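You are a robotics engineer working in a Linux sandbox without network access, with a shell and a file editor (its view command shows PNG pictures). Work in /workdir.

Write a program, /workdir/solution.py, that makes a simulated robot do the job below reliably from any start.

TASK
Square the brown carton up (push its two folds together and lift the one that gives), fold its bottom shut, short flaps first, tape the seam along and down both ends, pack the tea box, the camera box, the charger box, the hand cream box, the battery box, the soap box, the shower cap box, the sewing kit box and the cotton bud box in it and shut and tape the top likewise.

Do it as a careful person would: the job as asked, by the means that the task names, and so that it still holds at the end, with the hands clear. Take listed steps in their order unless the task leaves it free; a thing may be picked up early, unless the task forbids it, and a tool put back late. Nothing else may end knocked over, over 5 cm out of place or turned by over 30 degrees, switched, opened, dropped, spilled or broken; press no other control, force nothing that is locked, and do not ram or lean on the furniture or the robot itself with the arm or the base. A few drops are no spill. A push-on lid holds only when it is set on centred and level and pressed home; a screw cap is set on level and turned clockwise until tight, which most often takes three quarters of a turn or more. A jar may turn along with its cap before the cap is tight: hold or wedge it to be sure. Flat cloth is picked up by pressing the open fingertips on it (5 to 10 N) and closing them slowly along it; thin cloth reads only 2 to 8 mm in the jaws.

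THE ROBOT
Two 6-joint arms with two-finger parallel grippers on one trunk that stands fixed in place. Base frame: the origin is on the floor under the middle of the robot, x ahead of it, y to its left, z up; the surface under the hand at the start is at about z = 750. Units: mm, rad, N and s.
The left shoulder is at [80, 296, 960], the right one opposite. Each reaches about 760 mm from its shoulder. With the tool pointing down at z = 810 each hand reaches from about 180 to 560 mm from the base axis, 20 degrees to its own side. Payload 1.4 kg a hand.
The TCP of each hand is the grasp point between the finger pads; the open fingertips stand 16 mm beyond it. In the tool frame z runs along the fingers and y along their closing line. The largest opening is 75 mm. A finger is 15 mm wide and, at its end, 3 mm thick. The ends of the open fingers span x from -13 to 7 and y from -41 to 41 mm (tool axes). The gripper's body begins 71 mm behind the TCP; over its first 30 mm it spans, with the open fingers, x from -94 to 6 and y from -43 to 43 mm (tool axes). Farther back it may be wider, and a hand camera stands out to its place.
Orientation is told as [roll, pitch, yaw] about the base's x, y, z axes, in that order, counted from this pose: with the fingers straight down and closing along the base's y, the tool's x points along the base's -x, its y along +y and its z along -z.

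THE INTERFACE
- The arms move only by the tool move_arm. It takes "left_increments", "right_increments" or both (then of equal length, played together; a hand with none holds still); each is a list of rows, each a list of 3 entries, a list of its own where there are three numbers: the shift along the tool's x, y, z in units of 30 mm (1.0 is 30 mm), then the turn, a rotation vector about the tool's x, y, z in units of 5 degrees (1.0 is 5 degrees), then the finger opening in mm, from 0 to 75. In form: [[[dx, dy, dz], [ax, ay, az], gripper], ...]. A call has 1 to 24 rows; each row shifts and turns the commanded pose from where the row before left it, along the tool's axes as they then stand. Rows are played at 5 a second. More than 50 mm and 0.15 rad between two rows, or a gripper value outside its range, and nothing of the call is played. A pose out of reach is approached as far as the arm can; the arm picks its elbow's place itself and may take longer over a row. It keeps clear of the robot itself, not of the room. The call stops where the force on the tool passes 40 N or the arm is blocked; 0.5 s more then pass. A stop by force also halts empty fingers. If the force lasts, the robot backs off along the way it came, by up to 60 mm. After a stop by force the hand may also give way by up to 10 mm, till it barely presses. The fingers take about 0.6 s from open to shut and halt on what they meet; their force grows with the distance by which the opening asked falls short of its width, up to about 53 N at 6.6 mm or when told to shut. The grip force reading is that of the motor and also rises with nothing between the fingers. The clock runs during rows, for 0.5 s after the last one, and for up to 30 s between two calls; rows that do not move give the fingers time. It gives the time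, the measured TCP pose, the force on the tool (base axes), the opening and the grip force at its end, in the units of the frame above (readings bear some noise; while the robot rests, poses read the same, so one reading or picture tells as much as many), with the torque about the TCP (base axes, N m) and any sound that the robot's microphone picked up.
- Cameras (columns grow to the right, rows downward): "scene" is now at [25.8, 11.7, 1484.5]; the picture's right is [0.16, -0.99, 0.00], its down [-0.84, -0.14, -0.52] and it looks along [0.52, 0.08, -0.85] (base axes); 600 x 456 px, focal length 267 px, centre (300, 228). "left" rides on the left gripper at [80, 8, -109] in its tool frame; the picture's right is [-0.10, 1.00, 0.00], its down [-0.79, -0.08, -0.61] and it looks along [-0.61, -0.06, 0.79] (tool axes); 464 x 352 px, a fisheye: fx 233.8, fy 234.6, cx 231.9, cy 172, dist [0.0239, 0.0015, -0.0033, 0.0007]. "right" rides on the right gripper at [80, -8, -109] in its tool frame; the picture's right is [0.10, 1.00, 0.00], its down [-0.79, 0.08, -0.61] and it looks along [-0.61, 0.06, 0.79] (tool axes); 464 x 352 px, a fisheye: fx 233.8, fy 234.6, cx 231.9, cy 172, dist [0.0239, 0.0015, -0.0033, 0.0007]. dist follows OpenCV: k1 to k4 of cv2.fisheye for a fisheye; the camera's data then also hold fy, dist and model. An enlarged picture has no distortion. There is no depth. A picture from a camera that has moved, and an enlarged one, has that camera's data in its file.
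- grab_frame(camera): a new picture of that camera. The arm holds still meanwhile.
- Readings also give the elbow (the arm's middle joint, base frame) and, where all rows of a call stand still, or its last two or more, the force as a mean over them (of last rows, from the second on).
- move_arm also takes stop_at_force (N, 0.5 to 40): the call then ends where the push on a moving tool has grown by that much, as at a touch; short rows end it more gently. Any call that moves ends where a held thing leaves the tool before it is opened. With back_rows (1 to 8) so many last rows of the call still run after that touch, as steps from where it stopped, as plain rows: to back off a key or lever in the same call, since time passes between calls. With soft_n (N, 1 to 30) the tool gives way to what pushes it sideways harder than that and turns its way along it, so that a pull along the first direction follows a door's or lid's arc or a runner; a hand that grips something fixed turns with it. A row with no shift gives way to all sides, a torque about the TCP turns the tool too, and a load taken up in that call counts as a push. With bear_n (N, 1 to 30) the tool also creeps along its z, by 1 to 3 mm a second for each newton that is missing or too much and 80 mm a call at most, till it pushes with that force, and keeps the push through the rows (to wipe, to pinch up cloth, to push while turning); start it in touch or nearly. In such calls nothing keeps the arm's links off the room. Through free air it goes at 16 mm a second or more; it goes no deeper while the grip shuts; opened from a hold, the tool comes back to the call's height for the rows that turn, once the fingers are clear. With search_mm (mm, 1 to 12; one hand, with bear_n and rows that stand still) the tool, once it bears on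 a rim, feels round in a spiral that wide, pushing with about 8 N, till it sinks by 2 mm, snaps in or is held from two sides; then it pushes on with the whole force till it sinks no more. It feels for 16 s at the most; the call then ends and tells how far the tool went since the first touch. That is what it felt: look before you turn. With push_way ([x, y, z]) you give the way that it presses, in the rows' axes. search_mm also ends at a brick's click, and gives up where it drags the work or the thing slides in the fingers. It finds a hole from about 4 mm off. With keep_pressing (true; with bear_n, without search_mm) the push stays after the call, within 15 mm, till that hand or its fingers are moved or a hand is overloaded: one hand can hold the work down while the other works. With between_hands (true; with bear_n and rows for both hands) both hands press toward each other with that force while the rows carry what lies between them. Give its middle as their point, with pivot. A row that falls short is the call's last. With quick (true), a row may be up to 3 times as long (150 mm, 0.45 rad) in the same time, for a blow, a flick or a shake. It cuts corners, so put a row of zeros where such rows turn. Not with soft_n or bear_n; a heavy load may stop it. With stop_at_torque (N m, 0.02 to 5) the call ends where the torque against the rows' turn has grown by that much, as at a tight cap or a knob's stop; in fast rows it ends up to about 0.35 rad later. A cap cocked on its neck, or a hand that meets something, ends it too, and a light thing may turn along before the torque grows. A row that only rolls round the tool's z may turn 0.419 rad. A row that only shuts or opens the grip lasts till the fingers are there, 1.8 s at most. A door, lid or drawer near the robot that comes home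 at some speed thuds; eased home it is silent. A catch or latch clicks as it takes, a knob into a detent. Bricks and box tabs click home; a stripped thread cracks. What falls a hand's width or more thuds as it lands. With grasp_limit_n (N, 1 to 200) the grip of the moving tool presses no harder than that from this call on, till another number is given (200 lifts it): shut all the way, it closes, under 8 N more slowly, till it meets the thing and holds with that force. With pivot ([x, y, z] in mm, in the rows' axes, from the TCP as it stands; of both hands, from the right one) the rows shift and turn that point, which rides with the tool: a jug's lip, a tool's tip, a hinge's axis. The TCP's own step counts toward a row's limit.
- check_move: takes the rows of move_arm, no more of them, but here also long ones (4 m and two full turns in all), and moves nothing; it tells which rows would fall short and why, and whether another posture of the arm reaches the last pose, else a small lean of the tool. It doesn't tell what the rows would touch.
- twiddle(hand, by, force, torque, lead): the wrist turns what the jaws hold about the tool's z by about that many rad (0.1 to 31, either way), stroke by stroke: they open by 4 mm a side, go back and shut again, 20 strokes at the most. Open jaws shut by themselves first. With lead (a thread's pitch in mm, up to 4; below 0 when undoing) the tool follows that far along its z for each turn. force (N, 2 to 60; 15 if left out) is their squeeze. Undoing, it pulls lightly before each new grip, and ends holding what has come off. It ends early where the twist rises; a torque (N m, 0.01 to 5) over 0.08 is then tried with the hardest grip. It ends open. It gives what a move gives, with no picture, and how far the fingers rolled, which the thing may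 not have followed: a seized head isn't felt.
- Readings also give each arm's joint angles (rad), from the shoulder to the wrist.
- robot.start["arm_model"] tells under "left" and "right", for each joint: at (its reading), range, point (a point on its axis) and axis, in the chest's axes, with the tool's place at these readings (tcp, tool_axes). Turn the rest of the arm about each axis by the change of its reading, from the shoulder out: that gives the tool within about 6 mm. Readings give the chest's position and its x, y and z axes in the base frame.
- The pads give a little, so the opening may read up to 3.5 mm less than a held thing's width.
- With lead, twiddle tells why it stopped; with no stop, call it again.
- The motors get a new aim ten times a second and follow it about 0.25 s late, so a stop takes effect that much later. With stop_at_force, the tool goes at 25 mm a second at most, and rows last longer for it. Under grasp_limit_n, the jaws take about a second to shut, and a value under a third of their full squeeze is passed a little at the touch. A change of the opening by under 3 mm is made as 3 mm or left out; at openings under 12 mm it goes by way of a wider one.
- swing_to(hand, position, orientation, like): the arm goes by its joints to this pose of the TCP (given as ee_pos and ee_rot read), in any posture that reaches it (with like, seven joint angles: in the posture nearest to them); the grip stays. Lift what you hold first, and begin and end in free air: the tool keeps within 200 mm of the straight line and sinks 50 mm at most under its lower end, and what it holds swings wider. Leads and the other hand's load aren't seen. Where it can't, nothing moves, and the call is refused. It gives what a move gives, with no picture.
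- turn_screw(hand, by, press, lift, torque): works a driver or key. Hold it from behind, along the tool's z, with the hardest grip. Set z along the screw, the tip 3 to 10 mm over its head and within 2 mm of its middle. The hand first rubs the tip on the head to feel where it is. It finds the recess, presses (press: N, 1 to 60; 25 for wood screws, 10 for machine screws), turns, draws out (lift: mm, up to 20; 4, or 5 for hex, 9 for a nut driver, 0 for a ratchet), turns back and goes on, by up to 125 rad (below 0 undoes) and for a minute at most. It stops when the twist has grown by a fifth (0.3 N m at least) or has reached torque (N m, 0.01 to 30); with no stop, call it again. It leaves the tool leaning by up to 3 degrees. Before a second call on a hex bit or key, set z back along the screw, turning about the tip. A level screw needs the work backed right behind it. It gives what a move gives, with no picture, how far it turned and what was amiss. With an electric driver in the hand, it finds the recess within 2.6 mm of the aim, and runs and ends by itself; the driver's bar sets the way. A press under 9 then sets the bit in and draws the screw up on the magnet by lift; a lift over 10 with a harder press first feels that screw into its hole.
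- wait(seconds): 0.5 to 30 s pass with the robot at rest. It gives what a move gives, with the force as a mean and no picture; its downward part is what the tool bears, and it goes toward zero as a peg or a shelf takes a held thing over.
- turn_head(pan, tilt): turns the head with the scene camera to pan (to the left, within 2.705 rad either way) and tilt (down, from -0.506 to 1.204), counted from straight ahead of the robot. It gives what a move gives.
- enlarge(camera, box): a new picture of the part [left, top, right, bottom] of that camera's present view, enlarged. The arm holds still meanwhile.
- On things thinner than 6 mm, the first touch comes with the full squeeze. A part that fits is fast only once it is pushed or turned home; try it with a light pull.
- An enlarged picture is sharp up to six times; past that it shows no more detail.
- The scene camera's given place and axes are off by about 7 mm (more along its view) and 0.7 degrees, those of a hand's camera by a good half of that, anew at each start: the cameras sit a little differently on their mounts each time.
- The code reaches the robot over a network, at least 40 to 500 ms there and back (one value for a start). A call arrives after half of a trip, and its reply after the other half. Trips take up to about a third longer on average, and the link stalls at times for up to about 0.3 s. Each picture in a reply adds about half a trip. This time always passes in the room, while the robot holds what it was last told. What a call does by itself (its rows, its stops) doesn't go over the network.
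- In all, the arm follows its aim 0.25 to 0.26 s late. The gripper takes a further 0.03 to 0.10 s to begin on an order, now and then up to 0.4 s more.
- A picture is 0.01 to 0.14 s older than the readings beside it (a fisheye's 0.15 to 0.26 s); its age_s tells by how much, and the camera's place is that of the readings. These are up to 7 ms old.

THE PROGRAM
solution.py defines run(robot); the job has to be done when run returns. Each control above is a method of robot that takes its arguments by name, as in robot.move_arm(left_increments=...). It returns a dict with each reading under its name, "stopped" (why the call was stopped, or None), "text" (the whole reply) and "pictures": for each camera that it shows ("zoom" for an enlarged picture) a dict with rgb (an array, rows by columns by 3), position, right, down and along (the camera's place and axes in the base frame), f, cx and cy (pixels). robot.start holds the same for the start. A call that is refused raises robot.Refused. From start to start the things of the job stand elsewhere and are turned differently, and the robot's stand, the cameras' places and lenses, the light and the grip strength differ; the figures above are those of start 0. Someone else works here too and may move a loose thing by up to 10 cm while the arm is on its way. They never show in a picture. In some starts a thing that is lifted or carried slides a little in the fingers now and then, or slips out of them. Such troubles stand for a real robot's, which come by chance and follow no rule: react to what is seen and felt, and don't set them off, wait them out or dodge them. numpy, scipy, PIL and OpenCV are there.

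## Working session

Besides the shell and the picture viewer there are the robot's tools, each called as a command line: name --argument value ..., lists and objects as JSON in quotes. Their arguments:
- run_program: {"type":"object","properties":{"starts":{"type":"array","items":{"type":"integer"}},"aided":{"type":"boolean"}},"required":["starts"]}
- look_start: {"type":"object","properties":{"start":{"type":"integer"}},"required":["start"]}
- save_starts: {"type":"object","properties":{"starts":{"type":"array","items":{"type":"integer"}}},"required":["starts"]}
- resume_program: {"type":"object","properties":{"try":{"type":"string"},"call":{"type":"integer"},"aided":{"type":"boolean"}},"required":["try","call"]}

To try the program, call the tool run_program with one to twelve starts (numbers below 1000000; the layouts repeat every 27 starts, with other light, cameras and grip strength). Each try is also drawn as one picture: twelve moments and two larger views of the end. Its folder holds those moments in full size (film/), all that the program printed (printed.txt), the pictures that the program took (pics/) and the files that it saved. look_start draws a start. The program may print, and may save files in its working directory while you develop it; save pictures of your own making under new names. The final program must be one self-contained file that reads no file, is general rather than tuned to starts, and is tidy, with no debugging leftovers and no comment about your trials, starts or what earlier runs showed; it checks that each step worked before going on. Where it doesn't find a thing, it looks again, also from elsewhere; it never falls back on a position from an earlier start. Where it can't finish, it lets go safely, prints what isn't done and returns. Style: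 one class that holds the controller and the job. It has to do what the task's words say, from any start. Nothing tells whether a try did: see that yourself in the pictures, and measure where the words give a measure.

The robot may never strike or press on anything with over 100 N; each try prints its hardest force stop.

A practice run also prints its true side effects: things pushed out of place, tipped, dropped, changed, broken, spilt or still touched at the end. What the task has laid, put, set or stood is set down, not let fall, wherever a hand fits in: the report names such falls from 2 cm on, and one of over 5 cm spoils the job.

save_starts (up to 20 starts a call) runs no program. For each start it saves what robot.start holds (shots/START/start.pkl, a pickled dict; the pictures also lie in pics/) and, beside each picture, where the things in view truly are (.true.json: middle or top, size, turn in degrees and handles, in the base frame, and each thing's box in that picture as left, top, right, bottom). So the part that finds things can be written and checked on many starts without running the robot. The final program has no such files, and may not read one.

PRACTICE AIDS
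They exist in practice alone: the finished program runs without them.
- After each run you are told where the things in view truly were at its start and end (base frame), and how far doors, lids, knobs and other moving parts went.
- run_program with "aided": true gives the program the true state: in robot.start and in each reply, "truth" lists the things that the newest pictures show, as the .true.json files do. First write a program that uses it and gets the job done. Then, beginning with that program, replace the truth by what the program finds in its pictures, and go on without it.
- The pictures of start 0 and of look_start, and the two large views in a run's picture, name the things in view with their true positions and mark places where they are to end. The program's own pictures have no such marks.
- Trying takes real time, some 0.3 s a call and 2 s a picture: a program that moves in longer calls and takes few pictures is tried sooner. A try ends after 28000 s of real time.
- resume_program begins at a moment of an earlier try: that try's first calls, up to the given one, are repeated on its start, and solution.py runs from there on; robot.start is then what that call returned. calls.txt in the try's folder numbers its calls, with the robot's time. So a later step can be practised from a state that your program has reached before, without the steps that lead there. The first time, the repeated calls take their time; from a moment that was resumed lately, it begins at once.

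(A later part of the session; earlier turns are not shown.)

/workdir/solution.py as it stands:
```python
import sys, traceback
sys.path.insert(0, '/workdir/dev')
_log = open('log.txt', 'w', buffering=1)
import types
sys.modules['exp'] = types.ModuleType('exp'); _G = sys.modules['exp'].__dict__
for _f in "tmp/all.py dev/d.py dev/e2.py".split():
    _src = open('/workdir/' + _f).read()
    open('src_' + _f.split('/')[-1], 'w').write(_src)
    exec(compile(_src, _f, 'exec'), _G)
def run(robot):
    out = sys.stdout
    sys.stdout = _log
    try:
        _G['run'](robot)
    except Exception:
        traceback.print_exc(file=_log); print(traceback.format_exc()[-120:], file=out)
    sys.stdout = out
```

```bash
cd /workdir && cat src/c_look.py; cat src/a_xgun.py
```

```text
    # ---------------------------------------------------------------- looking

    def view_of(self, camera, picture):
        """The picture with its camera's corrected pose, and the robot marked as hiding things."""
        view, mount = make_view(picture), self.mount[camera]
        if camera == 'scene':
            view = view._replace(position=view.position + view.axes @ mount[:3], axes=view.axes @ spin(mount[3:]))
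        else:
            (read_p, read_R), (p, R) = self.read_pose(camera), self.pose(camera)
            view = view._replace(position=p + R @ (read_R.T @ (view.position - read_p) + mount[:3]),
                                 axes=R @ spin(mount[3:]) @ read_R.T @ view.axes)
        for hand in HANDS:
            p, R = self.pose(hand)
            finger, other, body, camera_part = hand_parts(self.opening(hand))
            for part in finger, other, grid((-97, 0), (-75, 75), (-62, -90)):
                hide(view, p + part @ R.T)
            if hand != camera:
                ball = unit(grid(*[(-1, -0.4, 0.4, 1)] * 3)) * 55
                wrist, elbow = p - R @ vec(44, 0, 200), vec(*self.reading[hand + '_elbow'])
                for part in (p + body @ R.T, p + np.r_[camera_part, [(0, 0, -120)]] @ R.T,
                             np.r_[wrist + ball, elbow + ball], np.r_[elbow + ball, arm_base(hand) + ball]):
                    hide(view, part)
        return view

    def look(self, camera):
        return self.view_of(camera, self.call('grab_frame', camera=camera)['pictures'][camera])

    def zoom(self, centre, radius):
        """The head camera's enlarged view of a place."""
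        whole = 2 * self.head.middle + 1
        half = whole / whole[0] * min(self.head.focal[0] * radius / norm(centre - self.head.position) * 1.35, whole[0] / 2)
        middle = np.clip(project(self.head, centre), half, whole - half)
        reply = self.call('enlarge', camera='scene', box=[int(edge) for edge in (*(middle - half), *(middle + half))])
        return self.view_of('scene', reply['pictures']['zoom'])

    def spot_box(self, view, name, sides=1):
        """The best match for a box in a view, and its score: where it was, lying anywhere free, or tipped over."""
        was, tint = self.boxes.get(name), self.table_tint if view.dist is None else ground_tint(view)
        best = None, 0
        if was:
            box, score = fit_box(view, was, (5, 5, 0, 5))
            best = box, 1.25 * score * likeness(view, name, box, tint)
        taken = [block for other, block in self.obstacles(name).items() if other != 'flat']
        for side in range(sides * (best[1] < 1.2)):
            box, score = find_box(view, name, np.roll(BOXES[name], side) / 2, self.table, tint, taken)
            if box and was:
                score *= 0.8 if norm(box.centre - was.centre) < 130 else 0.7
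            best = max(best, (box, score * (0.85 if side else 1)), key=lambda match: match[1])
        return best

    def find_boxes(self, *needed):
        """Looks for the boxes on the table. Those that are not needed keep their places if they are hidden."""
        best = dict.fromkeys((*self.boxes, *needed), (None, 0))
        for attempt in range(4):
            views = [self.zoom(vec(*place, TABLE), 270 + 40 * attempt) for place in ((480, 270), (560, -110))]
            views += [self.look(hand) for hand in HANDS if attempt and self.boxes]
            for view, name in product(views, best):
                if 'carton' in self.fixtures:
                    hide(view, corners(self.fixtures['carton'], (-0.9, 0.9), (-0.9, 0.7), (0, 0.95)))
                if best[name][1] < 1.4 and (name in needed or not attempt):
                    best[name] = max(best[name], self.spot_box(view, name, 3 if attempt else 1), key=lambda match: match[1])
            found = {name: box for name, (box, score) in best.items() if score > 0.9 - 0.07 * attempt * (name in needed)}
            if set(needed) <= set(found):
                return self.boxes.update(found)
            self.park(aside=(60, -60, -120, 0)[attempt])
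        raise RuntimeError('cannot find the ' + ', '.join(set(needed) - set(found)) + ' box')

    def see_carton(self, place, spread, *states):
        """Finds the carton near a place (x, y, yaw, shear) in one of the states (lying, upright, folds); sets the frame."""
        def sealed(fit):
            return self.sealed and min(fit.x[5:]) > 70

        def merit(fit):
            tape = 0.4 + 1.6 * taped_share(view, self.table_tint, fit.x[:3] + RIM[fit.stance[1]] * Z, fit.x[3])
            return fit.explained * (0.1 + fit.quality) ** 2 * (tape if sealed(fit) else 1) * (1.12 if fit is fits[0] else 1)

        place, spread = np.insert(vec(*place), 2, TABLE), np.insert(vec(*spread), 2, 0) + 0.01
        shifts = np.pad(np.r_[[ZERO], 45 * heading(np.arange(0, 360, 90))], ((0, 0), (0, 6)))
        for attempt in range(4):
            guesses = [(state[:2], np.r_[place, state[2]]) for state in states]
            view = self.zoom(np.mean([carton_panels(x[None], stance) for stance, x in guesses], (0, 1, 2, 3)), 200 + 2 * spread[0])
            brown = brownness(view, self.table_tint)
            fit = fit_carton(view, brown, *guesses[0], spread)
            if len(states) > 1 or fit.quality < 0.74:
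                fits = [fit_carton(view, brown, stance, x + shift, spread) for stance, x in guesses for shift in shifts]
                fit = max(fits, key=merit)
            refolded = None if fit.stance[0] or sealed(fit) else other_folds(view, fit.stance, fit.x)
            if refolded is not None:
                fit = fit_carton(view, brown, fit.stance, refolded, np.minimum(spread, (8, 8, 0.01, 3, 3, 3, 3, 3, 3)))
            self.report_carton(guesses[0][1], fit)
            if fit.quality > 0.66 - 0.03 * attempt and norm(fit.x[:2] - place[:2]) < 60:
                break
            place[:2], spread[[0, 1, 3]], spread[5:] = fit.x[:2], (45, 45, 15), np.minimum(2 * spread[5:], 12)
        else:
            raise RuntimeError('cannot make out the carton')
        (self.lying, self.upright), self.shear, self.folds, self.sealed = fit.stance, fit.x[4], fit.x[5:], sealed(fit)
        shift = -85 * cos(self.shear) * heading(fit.x[3] - 90) if self.lying else RIM[self.upright] * Z
        self.set_frame(fit.x[:3] + shift, fit.x[3])

    def see_standing(self, folds, doubt, moved=12):
        """Finds the standing carton again, given how doubtful its folds and its place are."""
        spread = moved, moved, moved / 2.5, 0 if self.taped else moved / 2.4, *np.broadcast_to(doubt, 4)
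        self.see_carton((*self.origin[:2], self.yaw, 90), spread, (False, self.upright, folds))

    def see_squared(self, *states, doubt=3):
        """Finds the squared carton when it may have slid or tipped into one of the states."""
        self.see_carton((*self.origin[:2], self.yaw, 90), (22, 22, 9, 0 if self.taped else 20, *[doubt] * 4), *states)

    def see_anew(self):
        """Finds out how the squared carton is after a mishap."""
        states = [(False, self.upright, folds) for folds in ((SHUT,) if self.sealed else (OPEN, SPLAYED)) + (SPRUNG,)]
        if not self.stacks:
            states += [(True, self.taped, OPEN), (False, self.taped, OPEN)]
        self.see_squared(*states, doubt=5)

    def see_flat(self, centre, spread):
        yaw = self.flat.yaw if 'flat' in self.fixtures else self.table.yaw
        self.see_carton((*centre[:2], yaw, 2), (spread, spread, 18, 0, *OPEN), (True, False, OPEN))
        self.flat = self.fixtures['flat'] = Block(self.at(85, 0, 0), self.yaw, vec(136, 205, 12))

    def on_table(self, ahead, left):
        """A point given from the middle of the table's front edge."""
        return self.table.centre + turn(Z, self.table.yaw) @ vec(ahead - 256, left, 0)

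    def see_table(self):
        """Finds the table, and with it the leaflet on it and the wall and the door's lever beside it."""
        self.head = self.look('scene')
        self.table, self.table_tint = find_table(self.head)
        for name, (ahead, left, up, *half) in FIXTURES.items():
            self.fixtures[name] = Block(self.on_table(ahead, left) + up * Z, self.table.yaw, vec(*half))

    def take_stock(self):
        """Finds the boxes and the carton, and calibrates the arms and cameras on the boxes."""
        self.rise()
        self.call('turn_head', pan=0, tilt=1.0)
        self.see_table()
        self.find_boxes(*BOXES)
        self.see_flat(self.on_table(165, -55), 60)
        self.calibrate({hand: self.survey(hand) for hand in HANDS})
        self.see_table()
        self.see_flat(self.flat.centre, 15)
        self.lane = np.clip(self.origin[1] - 30, -130, -75)

    # ---------------------------------------------------------------- calibration

    def vantage(self, hand, pitch, roll):
        """The pose with that wrist from which the hand's camera sees most of the boxes near by."""
        p = grid(np.arange(340, 620, 30), SIDE[hand] * np.arange(-30, 330, 30), (915,))
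        out = heading(bearing((p - arm_base(hand)).T))
        R = tool_axes(out * cos(pitch) - Z * sin(pitch), -out) @ turn(Z, roll * SIDE[hand])
        local = (np.array([box.centre for box in self.boxes.values()]) - p[:, None]) @ R - vec(80, 0, -109)
        tilt, aside = np.degrees(np.arctan2(-local[..., 0], local[..., 2])), np.abs(unit(local)[..., 1])
        worth = (tilt > 2) * (tilt < 45) * (aside < 0.65) * np.where(tilt > 28, 0.4, 1) * 300 / np.maximum(norm(local), 260)
        best = np.argmax(worth.sum(1) - 0.1 * self.awkwardness(hand, '', p, R, 75)[0])
        return way(p[best], R[best], 75)

    def sightings(self, view):
        """Where the boxes in a hand camera's view are, as the camera's present pose has it."""
        def outline(box):
            return box.centre + EDGES[:, ::3].reshape(-1, 3) * box.half @ turn(Z, -box.yaw)

        def open_to_view(name, box):
            rays = outline(box) + np.linspace(0, 0.5, 12)[:, None, None] * (view.position - outline(box))
            free = np.min([gap(other, rays).min(0) for key, other in self.boxes.items() if key != name], 0) > 0
            return (free * sample(view.clear, project(view, outline(box)))).mean()

        def score(x, reach):
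            Q = spin(x[:, :3])
            return sum(box_score(view, box.half, view.position + x[:, 3:] + Q @ (box.centre - view.position),
                                 Q @ turn(Z, box.yaw), reach) for box in near.values())

        near = {name: box for name, box in self.boxes.items()
                if norm(box.centre - view.position) < 480 and open_to_view(name, box) > 0.5}
        if len(near) < 2:
            return {}
        x = climb(score, np.zeros(6), (2.5, 2.5, 2.5, 8, 8, 6), 20, 240)[0]
        Q = spin(x[:3])
        given, view = view, view._replace(position=view.position - Q.T @ x[3:], axes=Q.T @ view.axes)
        fits = {name: fit_box(view, box, (3, 3, 3, 3)) for name, box in near.items() if open_to_view(name, box) > 0.8}
        return {name: given.position + Q @ (box.centre - view.position) for name, (box, score) in fits.items() if score > 1}

    def survey(self, hand):
        """What the hand's camera sees of the boxes and of its own fingertips, in the tool frame."""
        seen, views = [], []
        for pitch, roll in (80, 0), (72, -85), (52, 0), (66, 70):
            self.swing(**{hand: self.vantage(hand, pitch, roll)})
            view, (p, R) = self.look(hand), self.pose(hand)
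            views.append(view.sharp[..., 2])
            seen += [(self.joints(hand), name, RANGE * (point - view.position) @ R) for name, point in self.sightings(view).items()]
        guesses = project(view, p + FINGERTIPS @ R.T)
        pixels = np.array([fingertip_pixel(np.max(views, 0), guess) for guess in guesses])
        tips = sight(view, pixels) @ view.axes.T @ R if abs(np.diff((pixels - guesses)[:, 1])) < 6 else np.zeros((2, 3))
        self.park(hand)
        return seen, tips, (view.position - p) @ R

    def calibrate(self, surveys):
        """Finds the errors of the joints' readings and of the three cameras' mounts."""
        def boxes(error):
            eye, rays = self.head.position + self.head.axes @ error[:3], centres - self.head.position
            rays = rays @ self.head.axes @ spin(error[3:]).T @ self.head.axes.T
            return dict(zip(self.boxes, eye + rays * (centres[:, 2:] - eye[2]) / rays[:, 2:]))

        def residuals(x):
            places, parts = boxes(x[:6]), []
            for hand, error in zip(HANDS, x[6:].reshape(2, 12)):
                seen, tips, eye = surveys[hand]
                joints, names, rays = map(np.array, zip(*seen))
                p, R = forward(hand, joints + np.radians(error[:6]))
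                eye, rays = eye + error[6:9], rays @ spin(error[9:]).T
                miss = np.einsum('nji,nj->ni', R, [places[name] for name in names] - p) - eye - rays
                miss -= 0.75 * unit(rays) * (miss * unit(rays)).sum(1, keepdims=True)
                parts += [miss * 90 / norm(rays)[:, None], 2 * np.cross(FINGERTIPS - eye, tips @ spin(error[9:]).T)]
            return np.concatenate(parts)

        centres = np.array([box.centre for box in self.boxes.values()])
        x = refine(residuals, vec(4, 4, 9, *[0.4] * 3, *[0.45, 0.6, 0.8, 1.3, 1.3, 1.6, 5, 3, 6, 0.3, 0.3, 0.3] * 2))
        if np.median(norm(residuals(x))) > 2:
            raise RuntimeError('the cameras do not agree on where the boxes are')
        self.mount['scene'] = x[:6]
        self.boxes = {name: self.boxes[name]._replace(centre=centre) for name, centre in boxes(x[:6]).items()}
        for hand, error in zip(HANDS, x[6:].reshape(2, 12)):
            self.offset[hand], self.mount[hand] = np.radians(error[:6]), error[6:]
            self.want[hand] = way(*self.pose(hand), self.want[hand][2])


def ring(radius, angles):
    """Points on the upper face of the lying gun's roll, from the place on the handle where it is gripped."""
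    return vec(82, 25, 24) + radius * heading(angles)


def find_gun(view):
    """The grip and yaw of the lying tape gun by its blue hub and handle and its orange roll, and how well they match."""
    def share(mask, places, yaws, points):
        pixels = project(view, places[:, None] + points @ turn(Z, -yaws))
        return (sample(mask, pixels).sum(1)) / (sample(view.clear, pixels).sum(1) + 0.1 * len(points))

    def edge_score(x, reach):
        axes = turn(Z, x[:, 3])
        step, seen = steps(view, x[:, None, None, :3] + rims @ axes.transpose(0, 2, 1)[:, None], reach)
        return (contrast(step) * seen).mean(1) + box_score(view, vec(60, 11, 16), x[:, :3] + axes @ vec(-48, 0, -1), axes, reach)

    warmth = view.sharp[..., 0] - view.sharp[..., 1]
    warmth -= np.median(warmth[view.clear > 0])
    blue, orange = np.float32(warmth < -0.3) * view.clear, np.float32(warmth > 0.3) * view.clear
    around, handle = np.arange(0, 360, 24), grid(np.arange(-100, 5, 8), (-5, 5), (12,))
    places = grid(np.arange(220, 820, 7), np.arange(-760, -120, 7), (GUN_GRIP,))
    hubs = share(blue, places, 0, ring(27, around)) * share(orange, places, 0, ring(46, around))
    yaws = np.arange(-180, 180, 3)
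    places = places[hubs.argmax()] + ring(0, 0) - ring(0, 0) @ turn(Z, -yaws)
    handles = share(blue, places, yaws, handle)
    best = np.argmax(np.convolve(handles, np.ones(3), 'same'))
    rims = np.concatenate([ring(radius, around[:, None] + np.linspace(-10, 10, 7)) for radius in (37.5, 55)])
    x = climb(edge_score, (*places[best], yaws[best]), (5, 5, 0, 3), 15)[0]
    return x[:3], x[3], min(hubs.max(), handles[best])


def find_roller(view, p, R, table_tint):
    """Where the held gun's roller is in the tool frame, by its dark near end, and how well that matches."""
    def score(tries, _):
        def share(*radii):
            points = np.concatenate([radius * heading(np.arange(0, 360, 20)) for radius in radii]) - 26 * Z
            return sample(dark, project(view, p + (tries[:, None] + points) @ R.T)).mean(1)
        return share(4, 8, 10) - 0.7 * share(17, 21) - 0.015 * norm((tries - ROLLER) / (5, 5, 12)) ** 2

    dark = np.float32((norm(view.sharp[..., :2] - table_tint) < 0.25) & (view.sharp[..., 2] < np.percentile(view.sharp[..., 2], 80) - 0.7))
    return climb(score, ROLLER, (5, 5, 14), 16, 200)
```

```bash
cd /workdir && cat dev/e1.py; cat dev/e2.py; cat dev/d.py; sed -n 1,30p dry.py | cut -c1-220
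```

```text
def ends(s):
    for h in HANDS:
        p=s.at(-250*SIDE[h],-20,70); R=tool_axes(s.u*SIDE[h]*.2-Z,-s.u*SIDE[h])
        s.swing(**{h:loose_way(h,p,R,75)}); s.pic(h); s.park(h)
def _wrap(name,tag):
    f=getattr(Packer,name)
    def g(s,*a):
        if name=='open_carton': Dev.moved=1
        t=tag(s) if callable(tag) else tag+'2'*(s.upright and name not in('pack','splay')); s.quiet=t in QUIET; s.tr=(t in TRACE)+2*(t+'!' in TRACE)
        r=f(s,*a); s.tr=0; s.ck(t)
        if t==STOP: raise SystemError('stop')
        return r
    setattr(Dev,name,g)
for _n,_t in dict(take_stock='stock',set_gun_aside='gun',clear_work_area='cleared',open_carton='lying',erect=lambda s:'moved' if s.stacks else 'upright' if s.taped else 'stand',crease_short_flaps='creased',fold_short_flaps='short',fold_long_flaps='long',tape='taped',splay='splayed',pack='packed').items(): _wrap(_n,_t)
REST=dict(stand='crease_short_flaps fold_short_flaps fold_long_flaps tape',creased='fold_short_flaps fold_long_flaps tape',short='fold_long_flaps tape',long='tape',taped='',upright='splay',splayed='')
DONE=dict(stock=1,gun=2,cleared=3,lying=4,stand=5,creased=5,short=5,long=5,taped=5,upright=6,splayed=6,packed=7,moved=8,creased2=8,short2=8,long2=8,taped2=8)
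def run(robot):
    s=Dev(robot,'auto' if robot.start['t']>0 else None); st=getattr(s,'stage',None); k=[0]
    def attempt(step):
        k[0]+=1
        if k[0]<DONE.get(st,0): return True
        if k[0]==DONE.get(st,0):
            todo=[lambda:[getattr(s,n)() for n in REST.get(st.rstrip('2').replace('moved','stand'),'').split()]]
            return Packer.attempt(s,lambda:(todo.pop() if todo else step)())
        return Packer.attempt(s,step)
    Dev.attempt=lambda _,step:attempt(step)
    s.work()
QUIET=('short','long','taped','short2','long2','taped2'); TRACE=(); STOP=None
def run(robot):
    s=Dev(robot,'auto'); s.quiet=0; s.pic()
    rng=np.random.default_rng(1); out=[]; h=LEFT
    while len(out)<450:
        p=vec(rng.uniform(170,400),rng.uniform(-120,520),rng.uniform(765,880)); az=bearing(p-arm_base(h))+rng.uniform(-45,45); pi=rng.uniform(5,100)
        R=tool_axes(heading(az)*cos(pi)-Z*sin(pi),-heading(az)*sin(pi)-Z*cos(pi))@turn(Z,rng.uniform(-118,118))
        if inverse(h,p,R)[1]<0.05: continue
        P,Q=s.sent[h]
        r=robot.check_move(left_increments=[[(Q.T@(p-P)/30).tolist(),(np.degrees(rotvec(Q.T@R))/5).tolist(),75]])
        out.append((p,R,r['text']))
    pickle.dump(out,open('body.pkl','wb'))
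    for h in HANDS: s.limit_grip(h,200)
    s.place_flat()
    mv=s.move
    def move(*a,**k):
        n=max(len(k[h]) if isinstance(k.get(h),list) else 1 for h in HANDS)
        for i in range(n): mv(*a,**{h:(v[i] if isinstance(v,list) else v) for h,v in k.items()})
    s.move=move; s.tr=2
    s.square_up()
import sys, pickle, glob, time, os
np.set_printoptions(precision=1,suppress=True,linewidth=200)
class Dev(Packer):
    def __init__(s,robot,resume=None,old=None):
        s.T={}; s.n=0; s.cam=None
        Packer.__init__(s,robot)
        s.note(robot.start)
        if resume=='auto':
            import pickle
            key=(round(robot.start['t'],1),tuple(robot.start['left_ee_pos']),tuple(robot.start['right_ee_pos'])); resume=None
            if 'DRY' in globals(): f=DRYCK
            else: f=max((f for f in glob.glob(f'/workdir/runs/1*/ck_*_*.pkl')+glob.glob(f'/workdir/runs/2*/ck_*_*.pkl') if abs(float(f[:-4].split('_')[-1])-key[0])<2 and np.allclose(pickle.load(open(f,'rb'))['key'],key[1]+key[2],atol=2)),key=os.path.getmtime)
            s.__dict__.update(pickle.load(open(f,'rb'))); s.tr=0; s.n0=s.n
        if resume:
            s.__dict__.update(pickle.load(open(glob.glob(f'/workdir/runs/{resume[0]:03d}_*{resume[2] if len(resume)>2 else ""}/ck_{resume[1]}.pkl')[0],'rb')))
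        if old:
            cmd,grip,mem,s.n,s.T=pickle.load(open(glob.glob(f'/workdir/runs/{old[0]:03d}_*/ck_{old[1]}.pkl')[0],'rb')); s.cam=mem.get('cam')
            s.sent={h:tuple(cmd[h][:2]) for h in HANDS}; s.want={h:way(*cmd[h][:2],grip[h]) for h in HANDS}
    def note(s,r):
        for t in r.get('truth') or []: s.T[t['name']]=t
        if r.get('pictures'): s.lasttruth=r.get('truth') or []
        if 'scene' in r.get('pictures',{}): s.cam={k:v for k,v in r['pictures']['scene'].items() if k!='rgb'}
    def call(s,c,**a):
        r=Packer.call(s,c,**a); s.n+=1; s.note(r)
        if r.get('stopped'): print('STOP',s.n,r['stopped'][:110])
        for l in r['text'].split('\n'):
            if not l.startswith(('t:','left_','right_','chest','head pan','heard','left joints','right joints','stopped','stops so')) and c=='move_arm' and l.strip(): print('TEXT',s.n,l[:200])
        return r
    def ck(s,tag=''):
        s.key=(*s.reading['left_ee_pos'],*s.reading['right_ee_pos']); s.stage=tag
        pickle.dump({k:v for k,v in s.__dict__.items() if k not in('robot','reading','last')},open(f'ck_{s.n}_{round(s.reading["t"],1)}.pkl','wb')); print('--ck',s.n,tag,'t',s.reading['t'])
    def view_of(s,c,pic):
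        v=Packer.view_of(s,c,pic); s.last=(c,pic,v.position,v.axes,np.packbits(v.clear>0)); return v
    def keep(s,kind,*a): pickle.dump((s.last,getattr(s,'table_tint',None),a),open(f'v_{s.n:04d}_{kind}.pkl','wb'))
    def report(s,g,box,seen,score):
        t=s.T.get(g.name+' box'); s.keep('box',g,box,seen,t)
        print(f"{s.n} {g.name[:5]} {g.hand[0]} {'grasp' if g.width else 'pull'} c={g.cost:.0f} pitch={np.degrees(np.arcsin(-g.R[2,2])):.0f} at={box.centre.round()} d={(seen.centre-box.centre).round()},{seen.yaw-box.yaw:.0f} sc={score:.1f}",t and f"true={(seen.centre-t['centre']).round()},{wrap(seen.yaw-t['yaw'],180):.0f} tilt={t.get('tilt')}")
    def report_carton(s,x,fit):
        st,f=fit[2:]
        out=''; tr=None
        if s.reading.get('truth') or s.T:
            s.T={t['name']:t for t in s.lasttruth}|{k:v for k,v in s.T.items() if 'carton' not in k}
            if any('brown carton' in k for k in s.T):
                oo,R,sh,n=s.tcarton(); c=oo+R@vec(85*cos(sh),0,86*sin(sh)); ax=R[:,2]@(Z if st[0] else heading(f[3]))
                tr=(c,bearing(R[:,0])+90,sh if ax>0 else 180-sh); out=f'err={(f[:2]-c[:2]).round()} {f[3]-tr[1]:.1f} sh{f[4]-tr[2]:.0f}'
        s.keep('carton',st,x,f,tr); print(f'{s.n} carton',*f[[0,1,3,4,5,6,7,8] if sum(abs(f[5:]))>2 else [0,1,3,4]].round().astype(int),'SL'[st[0]],f'q={fit.quality:.2f}',out,end=''); s.ang2()
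    def calibrate(s,sv):
        print('sightings',[len(sv[h][0]) for h in HANDS],[bool(sv[h][1].any()) for h in HANDS]); Packer.calibrate(s,sv)
        print('cal',*[np.degrees(s.offset[h]) for h in HANDS],*s.mount.values())
        if s.T: print('world',np.mean([b.centre-s.T[n+' box']['centre'] for n,b in s.boxes.items() if n+' box' in s.T],0))
    def brief(s,h=None):
        if h:
            e=s.pose(h)[0]-s.want[h][0]
            if norm(e)>3.5: print('    err',sys._getframe(1).f_code.co_name,e.round(),'op',s.opening(h))
            return
        for h in HANDS:
            p,R=s.pose(h); c,C=s.want[h][:2]; d=p+R@s.contact[h]-s.origin; e=p+R@s.contact[h]-c-C@s.contact[h]; A=np.c_[s.u,s.v,Z]
            if abs(d@s.u)<260: print(f'{h[0]} tip={(d@A).round()} err={(e@A).round()} op={s.opening(h)}',end=' ')
        print()
    def show(s,*hs,tag=''):
        for h in hs or HANDS:
            p,R=s.pose(h); c,C=s.want[h][:2]
            print(f"{tag} {h[0]} p={p} err={p-c} {np.degrees(rotvec(R@C.T))} F={s.reading[h+'_wrist_force']} op={s.opening(h)}")
    def pic(s,c='scene'): return s.call('grab_frame',camera=c)['pictures'][c]
    def zo(s,P,w=130):
        from vis import proj
        if s.cam is None: s.pic()
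        u=np.clip(proj(s.cam,P),[w,w*.76],[600-w,456-w*.76]); s.T={k:v for k,v in s.T.items() if 'carton' not in k}
        s.call('enlarge',camera='scene',box=[int(b) for b in(u[0]-w,u[1]-w*.76,u[0]+w,u[1]+w*.76)]); s.ang()
    def ang(s):
        print('   ',{''.join(w[0] for w in n.replace('brown carton ','').replace('back','Back').split()):round(t['now']) for n,t in sorted(s.T.items()) if 'now' in t}, [s.T['brown carton'][k] for k in('centre','yaw','tilt')] if 'brown carton' in s.T else None,[x[7:] for x in s.sounds]); s.sounds=[]

    # ---- truth in place of vision
    def fresh(s,P=None,w=150):
        s.T={k:v for k,v in s.T.items() if 'carton' not in k}
        if P is None: s.pic()
        else:
            from vis import proj
            if s.cam is None: s.pic()
            u=np.clip(proj(s.cam,P),[w,w*.76],[600-w,456-w*.76]); s.call('enlarge',camera='scene',box=[int(b) for b in(u[0]-w,u[1]-w*.76,u[0]+w,u[1]+w*.76)])
    def tcarton(s):
        """front wall centre, axes (u, toward top flaps, inward), shear"""
        T={k.replace('brown carton','').strip():t for k,t in s.T.items() if 'brown carton' in k}
        def res(x):
            R=Rotation.from_rotvec(x[3:6]).as_matrix(); t=vec(cos(x[6]*50),0,sin(x[6]*50)); A=vec(-120,0,2); B=vec(120,0,2); n=vec(t[2],0,-t[0])
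            W={'front':ZERO,'right':B+85*t+1.8*n,'left':A+85*t-1.8*n,'back':(A+B)/2+170*t+vec(0,0,1.8+6*cos(x[6]*50)**8)}; out=[]; w=lambda p:x[:3]*100+R@p
            for k,e in T.items():
                p=k.split()
                if k=='': out.append(w(ZERO)-e['centre'])
                elif k=='inside': out.append(w(vec(0,-45,86))-e['top'])
                elif p[1]=='wall':
                    out+=[w(W[p[0]])-e['centre'],.7*(w({'right':B,'left':A+170*t,'back':B+170*t}[p[0]])-e['pivot'])]
                else: out.append(w(W[p[0]]+Y*(1 if p[1]=='top' else -1)*(46.6 if p[0] in('left','right') else 51))-e['pivot'])
                if 'axis' in e:
                    d={'wall':Y,'front':X,'back':X,'left':t,'right':t}['wall' if p[1]=='wall' else p[0]]; out.append(60*np.cross(R@d,e['axis']))
                if 'yaw' in e: out.append([60*sin(bearing(R[:,0])-e['yaw'])])
                if k.endswith('wall') and 'now' in e: out.append([3*(x[6]*50-(180-e['now'] if p[0]=='back' else e['now']))])
            return np.concatenate(out)
        best=min((least_squares(res,np.r_[4.5,-1,8.5,rotvec(turn(Z,-90)@turn(X,-a)),b]) for a,b in((0,.04),(0,1.5),(90,1.7),(180,1.8),(270,1.8))),key=lambda r:r.cost); x=best.x
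        return x[:3]*100,Rotation.from_rotvec(x[3:6]).as_matrix(),x[6]*50,len(T)
    def where(s,P=None,w=150,tag=''):
        s.fresh(P,w); o,R,sh,n=s.tcarton(); c=o+R@vec(85*cos(sh),0,86*sin(sh))
        print(f'  {tag} mid=%d,%d,%d'%tuple(c),f'y{bearing(R[:,0])+90:.0f} phi{np.degrees(np.arctan2(-R[2,1],R[2,2]))%360:.0f} r{np.degrees(R[2,0]):.0f} sh{sh:.0f}',end=''); s.ang2(); return o,R,sh,c
    def ang2(s):
        print('',*[''.join(w[0] for w in n.replace('brown carton ','').replace('back','Back').split()[:2])+str(round(t['now'])) for n,t in sorted(s.T.items()) if 'now' in t and 'flap' in n and abs(t['now'])>3],*[x[7:] for x in s.sounds]); s.sounds=[]
    def report_gun(s,p,yaw,m):
        t={t['name']:t for t in s.lasttruth}.get('blue tape gun') if getattr(s,'lasttruth',0) else None
        s.keep('gun',[p+ring(r,np.arange(0,361,10))@turn(Z,-yaw) for r in(37.5,55)]+[p+np.array([[-108,-11,15],[12,-11,15],[12,11,15],[-108,11,15],[-108,-11,15]])@turn(Z,-yaw)])
        print(s.n,'gun',p[:2].round(),round(yaw),f'm={m:.2f}',t and f"err={(p-t['handles'][0]-48*heading(t['yaw']))[:2].round()} {yaw-t['yaw']:.0f} tilt={t['tilt']}")
    def note_(s,tag):
        if getattr(s,'quiet',0) or not s.T: return
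        o=s.where(s.origin if s.origin[2]>800 else None,130,tag=f'{s.n} {tag}')
        if s.origin[2]>800 and tag not in('turning','near','squeezed') and norm((o[3]-s.origin)[:2])>45: raise RuntimeError('carton moved')
    def troller(s):
        if not s.T or s.quiet: return
        s.T.pop('blue tape gun',0); s.pic(); s.T.get('blue tape gun') or s.pic('right')
        if 'blue tape gun' not in s.T: return
        t=s.T['blue tape gun']; d=vec(*t['centre'])-t['handles'][0]
        p,R=s.pose(RIGHT); n=unit(R[:,2]-unit(d)*(unit(d)@R[:,2])); e=unit(d); f=np.cross(n,e)
        ang=np.degrees(np.arctan2(17.7,93.7)); a=e*cos(ang)+f*sin(ang); b=e*sin(ang)-f*cos(ang)
        r=vec(*t['centre'])+141*a-50*b; A=np.c_[s.u,s.v,Z]
        print('  roller true',(r-s.origin)@A,'read',(p+R@s.contact[RIGHT]-s.origin)@A); return r,p+R@ROLLER
    def report_roller(s,x,m):
        p,R=s.pose(RIGHT); s.keep('gun',[p+(x+12*heading(np.arange(0,361,10))-26*Z)@R.T]); print(s.n,'roller',x-ROLLER,'m=%.2f'%m,'seen',(p+R@x-s.origin)@np.c_[s.u,s.v,Z]); s.troller()
    def roll(s,*a):
        t=s.tr; s.tr=0; r=Packer.roll(s,*a); s.tr=t; print(s.n,'lays',r,*[x[7:] for x in s.sounds],end=' '); s.sounds=[]; s.brief(); return r
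    def report_tape(s,h,c): s.keep('gun',[]); print(s.n,'tape heard',h,'covered %.2f'%c)
    def report_trouble(s):
        import traceback
        print('TROUBLE',s.n,*['%s:%d'%(f.name,f.lineno) for f in traceback.extract_tb(sys.exc_info()[2]) if 'all.py' in f.filename][1:])
    def report_packed(s):
        if not s.T: return
        s.zoom(s.origin,150); A=np.c_[s.u,s.v,Z]
        print('  in:',*['%s %d,%d,%d y%d t%d'%(t['name'][:4],*(vec(*t['centre'])-s.origin)@A+(0,0,91.6),wrap(t['yaw']-s.yaw+90,180),t.get('tilt',0)) for t in s.lasttruth if t['name'].endswith(' box') and t['name'][:-4] not in s.boxes],*[x[7:] for x in s.sounds],sep=' | '); s.sounds=[]
    def force(s,h):
        q=inverse(h,*s.read_pose(h))[0]; d=inverse(h,*s.sent[h])[0]-q
        J=np.stack([give(h,q[None],e[None],s.contact[h])[0] for e in np.eye(3)],1)
        F=np.linalg.lstsq(J/LAG[:,None],d/LAG,rcond=None)[0]; A=np.c_[s.u,s.v,Z]
        print('   ',h[0],'defl',np.degrees(d),'F',F@A,'read',vec(*s.reading[h+'_wrist_force'])@A)
    def trace(s,on=True,pics=()):
        """print the tips after every move"""
        s.tr=on
    def move(s,*a,**k):
        Packer.move(s,*a,**k)
        if getattr(s,'tr',0):
            f=sys._getframe(1)
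            if f.f_code.co_name=='swing': f=f.f_back
            A=np.c_[s.u,s.v,Z]; o=f'{s.n} {f.f_code.co_name[:9]}'
            for h in HANDS:
                if h in k:
                    p,R=s.pose(h); c,C=s.want[h][:2]; d=p+R@s.contact[h]-s.origin; e=p+R@s.contact[h]-c-C@s.contact[h]
                    o+=' %s %d,%d,%d e%d,%d,%d F%d,%d,%d o%.0f'%(h[0].upper(),*(d@A).round(),*(e@A).round(),*(vec(*s.reading[h+'_wrist_force'])@A).round(),s.opening(h))
            print(o,*[x[7:] for x in s.sounds]); s.sounds=[]
            if s.tr==2: s.where(s.origin,130)

def stages(robot,steps,stop=None,trace=(),quiet=()):
    """runs the named steps, from the checkpoint that this try was resumed at"""
    s=Dev(robot,'auto' if robot.start['t']>0 or 'DRYCK' in globals() else None); names=[n for n,_ in steps]
    for n,f in steps[names.index(s.stage)+1 if hasattr(s,'stage') else 0:]:
        s.tr=((n in trace)+2*(n+'!' in trace))*('DRY' not in globals()); s.quiet=n in quiet; f(s); s.ck(n)
        if n==stop: break
"""kinematic dry run of the loader's files (no physics): finds unreachable poses"""
import sys,os,re,pickle,json,glob,types,numpy as np
sys.path.insert(0,'/workdir/dev'); os.makedirs('/workdir/tmp/dry',exist_ok=True); os.chdir('/workdir/tmp/dry')
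sys.modules['exp']=types.ModuleType('exp'); G=sys.modules['exp'].__dict__
os.system('cd /workdir; cat src/*.py > tmp/all.py')
for f in re.search(r'in "(.*)"\.split',open('/workdir/solution.py').read()).group(1).split(): exec(compile(open('/workdir/'+f).read(),f,'exec'),G)
from exp import *
S=int(sys.argv[1]) if len(sys.argv)>1 else 1; G['DRY']=True
T={t['name']:t for f in glob.glob(f'/workdir/shots/{S}/pics/*.true.json') for t in json.load(open(f))['things']}
FLAT=[(375,-38,12),(470,-60,0),(500,-131,7),(456,-123,-12),(325,-192,-43),(520,-110,0),(481,-19,15),(377,15,-3),(442,-74,-10),(420,-10,0),(524,-111,-17),(410,-70,4),(389,-138,-5),(466,-101,4)][S]
class R:
    start=pickle.load(open(f'/workdir/shots/{S}/start.pkl','rb'))
    def __getattr__(s,n): return lambda **k: dict(s.start,stopped=None,text='',truth=[],pictures=dict(s.start['pictures'],zoom=s.start['pictures']['scene']))
D=Dev; rp=D.read_pose; D.read_pose=lambda s,h: s.sent[h] if hasattr(s,'sent') else rp(s,h)
ps=D.pose; D.pose=lambda s,h: s.want[h][:2] if hasattr(s,'want') else ps(s,h)
D.show=D.ang=D.ang2=D.ck=D.settle=D.retrim=D.where=D.note_=D.report_roller=D.report_packed=D.touch=D.troller=D.calibrate=D.report=D.report_carton=D.report_gun=D.brief=D.check_pinch=lambda *a,**k:None
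D.holds=D.pinches=lambda *a:True
D.find_boxes=lambda s,*names:s.boxes.update({n:s.boxes.get(n) or Block(vec(*T[n+' box']['centre']),T[n+' box']['yaw'],vec(*BOXES[n])/2) for n in names if n+' box' in T})
G['fit_box']=lambda v,b,*a:(b._replace(centre=v.position+(b.centre-v.position)/RANGE),2)
def lk(s,c):
    v=make_view(R.start['pictures'][c])
    if c=='scene': return v
    p,Q=s.pose(c); return v._replace(position=p+Q@[80,0,-109])
D.look=lk; D.zoom=lambda s,*a:s.look('scene')
D.sightings=lambda s,v:{}
def fc(v,b,st,x,sp):
    x=x.copy()
    if st==(True,False) and x[4]<5 and not hasattr(D,'moved'): x[:2]=vec(*FLAT[:2])+85*heading(FLAT[2]-90)[:2]; x[3]=FLAT[2]
    return Fit(1+(st[0]==getattr(D,'dlying',0)),1,st,x)
G['fit_carton']=fc
```

```bash
cd /workdir && grep -n "def way" -A42 src/a_head.py; sed -n 1,62p src/a_head.py | cut -c1-170; grep -n "def climb" -A14 src/a_*.py | cut -d- -f3-; grep -n "def brownness" -A12 src/a_wcarton.py
```

```text
205:def way(p=None, R=None, grip=None, force=ZERO):
206-    """A waypoint of the TCP; None keeps what was. force is what the tool is to exert there."""
207-    return p, R, grip, force
208-
209-
210-def tip_way(p, R, grip=None, force=ZERO):
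211-    return p - R @ TIP, R, grip, force
212-
213-
214-def loose_way(hand, p, R, grip=None):
215-    """A waypoint in free air: the tool may lean about its fingertips to get there."""
216-    return tip_way(p + R @ TIP, within_reach(hand, p + R @ TIP, R), grip)
"""Square up a flat carton, tape its bottom, pack nine boxes in it and tape its top."""
import re
from collections import Counter, namedtuple
from contextlib import suppress
from itertools import product

import cv2
import numpy as np
from scipy.optimize import least_squares
from scipy.spatial.transform import Rotation

LEFT, RIGHT = HANDS = ('left', 'right')
SIDE = {LEFT: 1, RIGHT: -1}
X, Y, Z = np.eye(3)
ZERO = np.zeros(3)
DOWN = np.diag([-1.0, 1, -1])

# The arms: link lengths, joint ranges, joint stiffness (N mm per rad), frictional lag and play (rad).
UPPER, FORE, CRANK = 264.0, np.hypot(245, 60), np.arctan2(60, 245)
LOW = np.array([-2.58, -1.536, 0.035, -1.536, 0.035, -2.059])
HIGH = np.array([3.02, 2.059, 3.054, 1.536, 3.107, 2.059])
STIFFNESS = np.array([80, 80, 80, 10, 10, 10]) * 1000.0
LAG = np.radians([0.25, 0.66, 0.6, 0.55, 0.45, 0.43])
PLAY = np.radians([0.21, 0.09, 0.02, 0.09, 0.22, 0.11])
TIP = np.array([0, 0, 17.0])
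WRIST = np.array([44, 0, 166.3])
ROLLER = np.array([187.0, 33, 0])
FINGERTIPS = np.array([[4.2, -39.6, 17], [4.2, 39.6, 17]])
TABLE = 750.0
FLOOR = 757.0
RIM = {False: 182.6, True: 98.6}  # The height of the short flaps' hinges, by whether the carton stands on its bottom.
GUN_GRIP = 780.0
LIFT = 58.0
RANGE = 0.987  # A box's edges are found a little inside it, and so it seems too far.

# The boxes in packing order: length, width and height as they lie.
BOXES = {'tea': (66, 62, 46), 'camera': (66, 50, 45), 'charger': (64, 48, 34), 'hand cream': (68, 36, 36),
         'battery': (60, 45, 28), 'soap': (62, 44, 24), 'shower cap': (56, 42, 24), 'sewing kit': (60, 40, 20),
         'cotton bud': (68, 40, 22)}

# Where each box goes, along and across the carton; those with the same place are stacked.
SLOTS = {'tea': (-49, 34), 'camera': (37, 38), 'charger': (37, -41), 'hand cream': (-48, -44), 'battery': (-49, 34),
         'soap': (-48, -44), 'shower cap': (37, 38), 'sewing kit': (37, -41), 'cotton bud': (37, -41)}

# Tints against the table's: the logarithms of red over green, blue over green, and green.
TINTS = {'tea': (0.07, -1.1, 0.25), 'camera': (-0.03, 0.08, -0.95), 'charger': (-0.02, 0.07, 0.41),
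         'hand cream': (0.25, 0.06, 0.07), 'battery': (-0.44, 0.59, -0.44), 'soap': (0.03, -0.07, 0.33),
         'shower cap': (-0.33, -0.14, 0.02), 'sewing kit': (0.82, -0.11, -0.77), 'cotton bud': (0.13, 0.36, -0.26)}
PALE = 'charger', 'soap'

# What stands fixed: its middle, from the middle of the table's front edge (ahead, left, up), and its half sizes.
FIXTURES = {'leaflet': (535, 0, 0, 50, 240, 300), 'wall': (100, 660, 0, 700, 50, 600), 'lever': (-97, 588, 255, 75, 38, 40)}

Block = namedtuple('Block', 'centre yaw half')
View = namedtuple('View', 'position axes focal middle dist soft sharp clear')
Fit = namedtuple('Fit', 'explained quality stance x')
Grasp = namedtuple('Grasp', 'cost hand name p R opening width nearest')

# Where the carton stands for closing its bottom, for being turned over, for packing and for closing its top.
BOTTOM_PLACE, TURNING_PLACE = (np.array([462, -115, TABLE]), 11), (np.array([448, -74, TABLE]), -4)
PACKING_PLACE, TOP_PLACE = (np.array([410, -22, TABLE]), 2), (np.array([515, -142, TABLE]), 7)
OPEN_CARTON = Block(PACKING_PLACE[0] + 25 * Y, PACKING_PLACE[1], np.array([94, 153, 195]))
src/a_vision.py:55:def climb(score, start, spread, rounds=12, count=120):
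    """The parameters near start with the best score(parameters, reach in pixels), by a narrowing random search."""
    random = np.random.default_rng(0)
    best, spread = vec(*start), np.diag(vec(*spread))
    for i in range(rounds):
        moves = np.r_[np.zeros((1, len(best))), random.normal(size=(count, len(best)))] @ spread
        scores = score(best + moves, 3.0 if i < rounds // 3 else 1.3)
        elite = moves[np.argsort(-scores)[:count // 9]]
        spread = np.linalg.cholesky(0.7 * elite.T @ elite / len(elite) + 0.3 * spread.T @ spread + 1e-9 * np.eye(len(best))).T
        best = best + (elite[0] + elite.mean(0)) / 2
    return best, scores.max()


_ALONG = np.linspace(-0.8, 0.8, 7)
EDGES = np.array([np.insert(np.tile(corner, (len(_ALONG), 1)), axis, _ALONG, 1)
130:def brownness(view, table_tint):
131-    red, blue = np.moveaxis(view.sharp[..., :2] - table_tint, -1, 0)
132-    return (red > 0.1) & (red < 0.48) & (np.abs(blue + 1.35 * red) < 0.04 + 0.4 * red) | orangeness(view, table_tint)
133-
134-
135-def orangeness(view, table_tint):
136-    red, blue = np.moveaxis(view.sharp[..., :2] - table_tint, -1, 0)
137-    return (red > 0.3) & (red - blue > 1.0)
138-
139-
140-def taped_share(view, table_tint, middle, yaw):
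141-    """How much of the seam through the middle of a carton's shut end is covered with tape."""
142-    seam = middle + grid(range(-10, 11, 10), range(-110, 111, 5), (7,)) @ turn(Z, -yaw)
```

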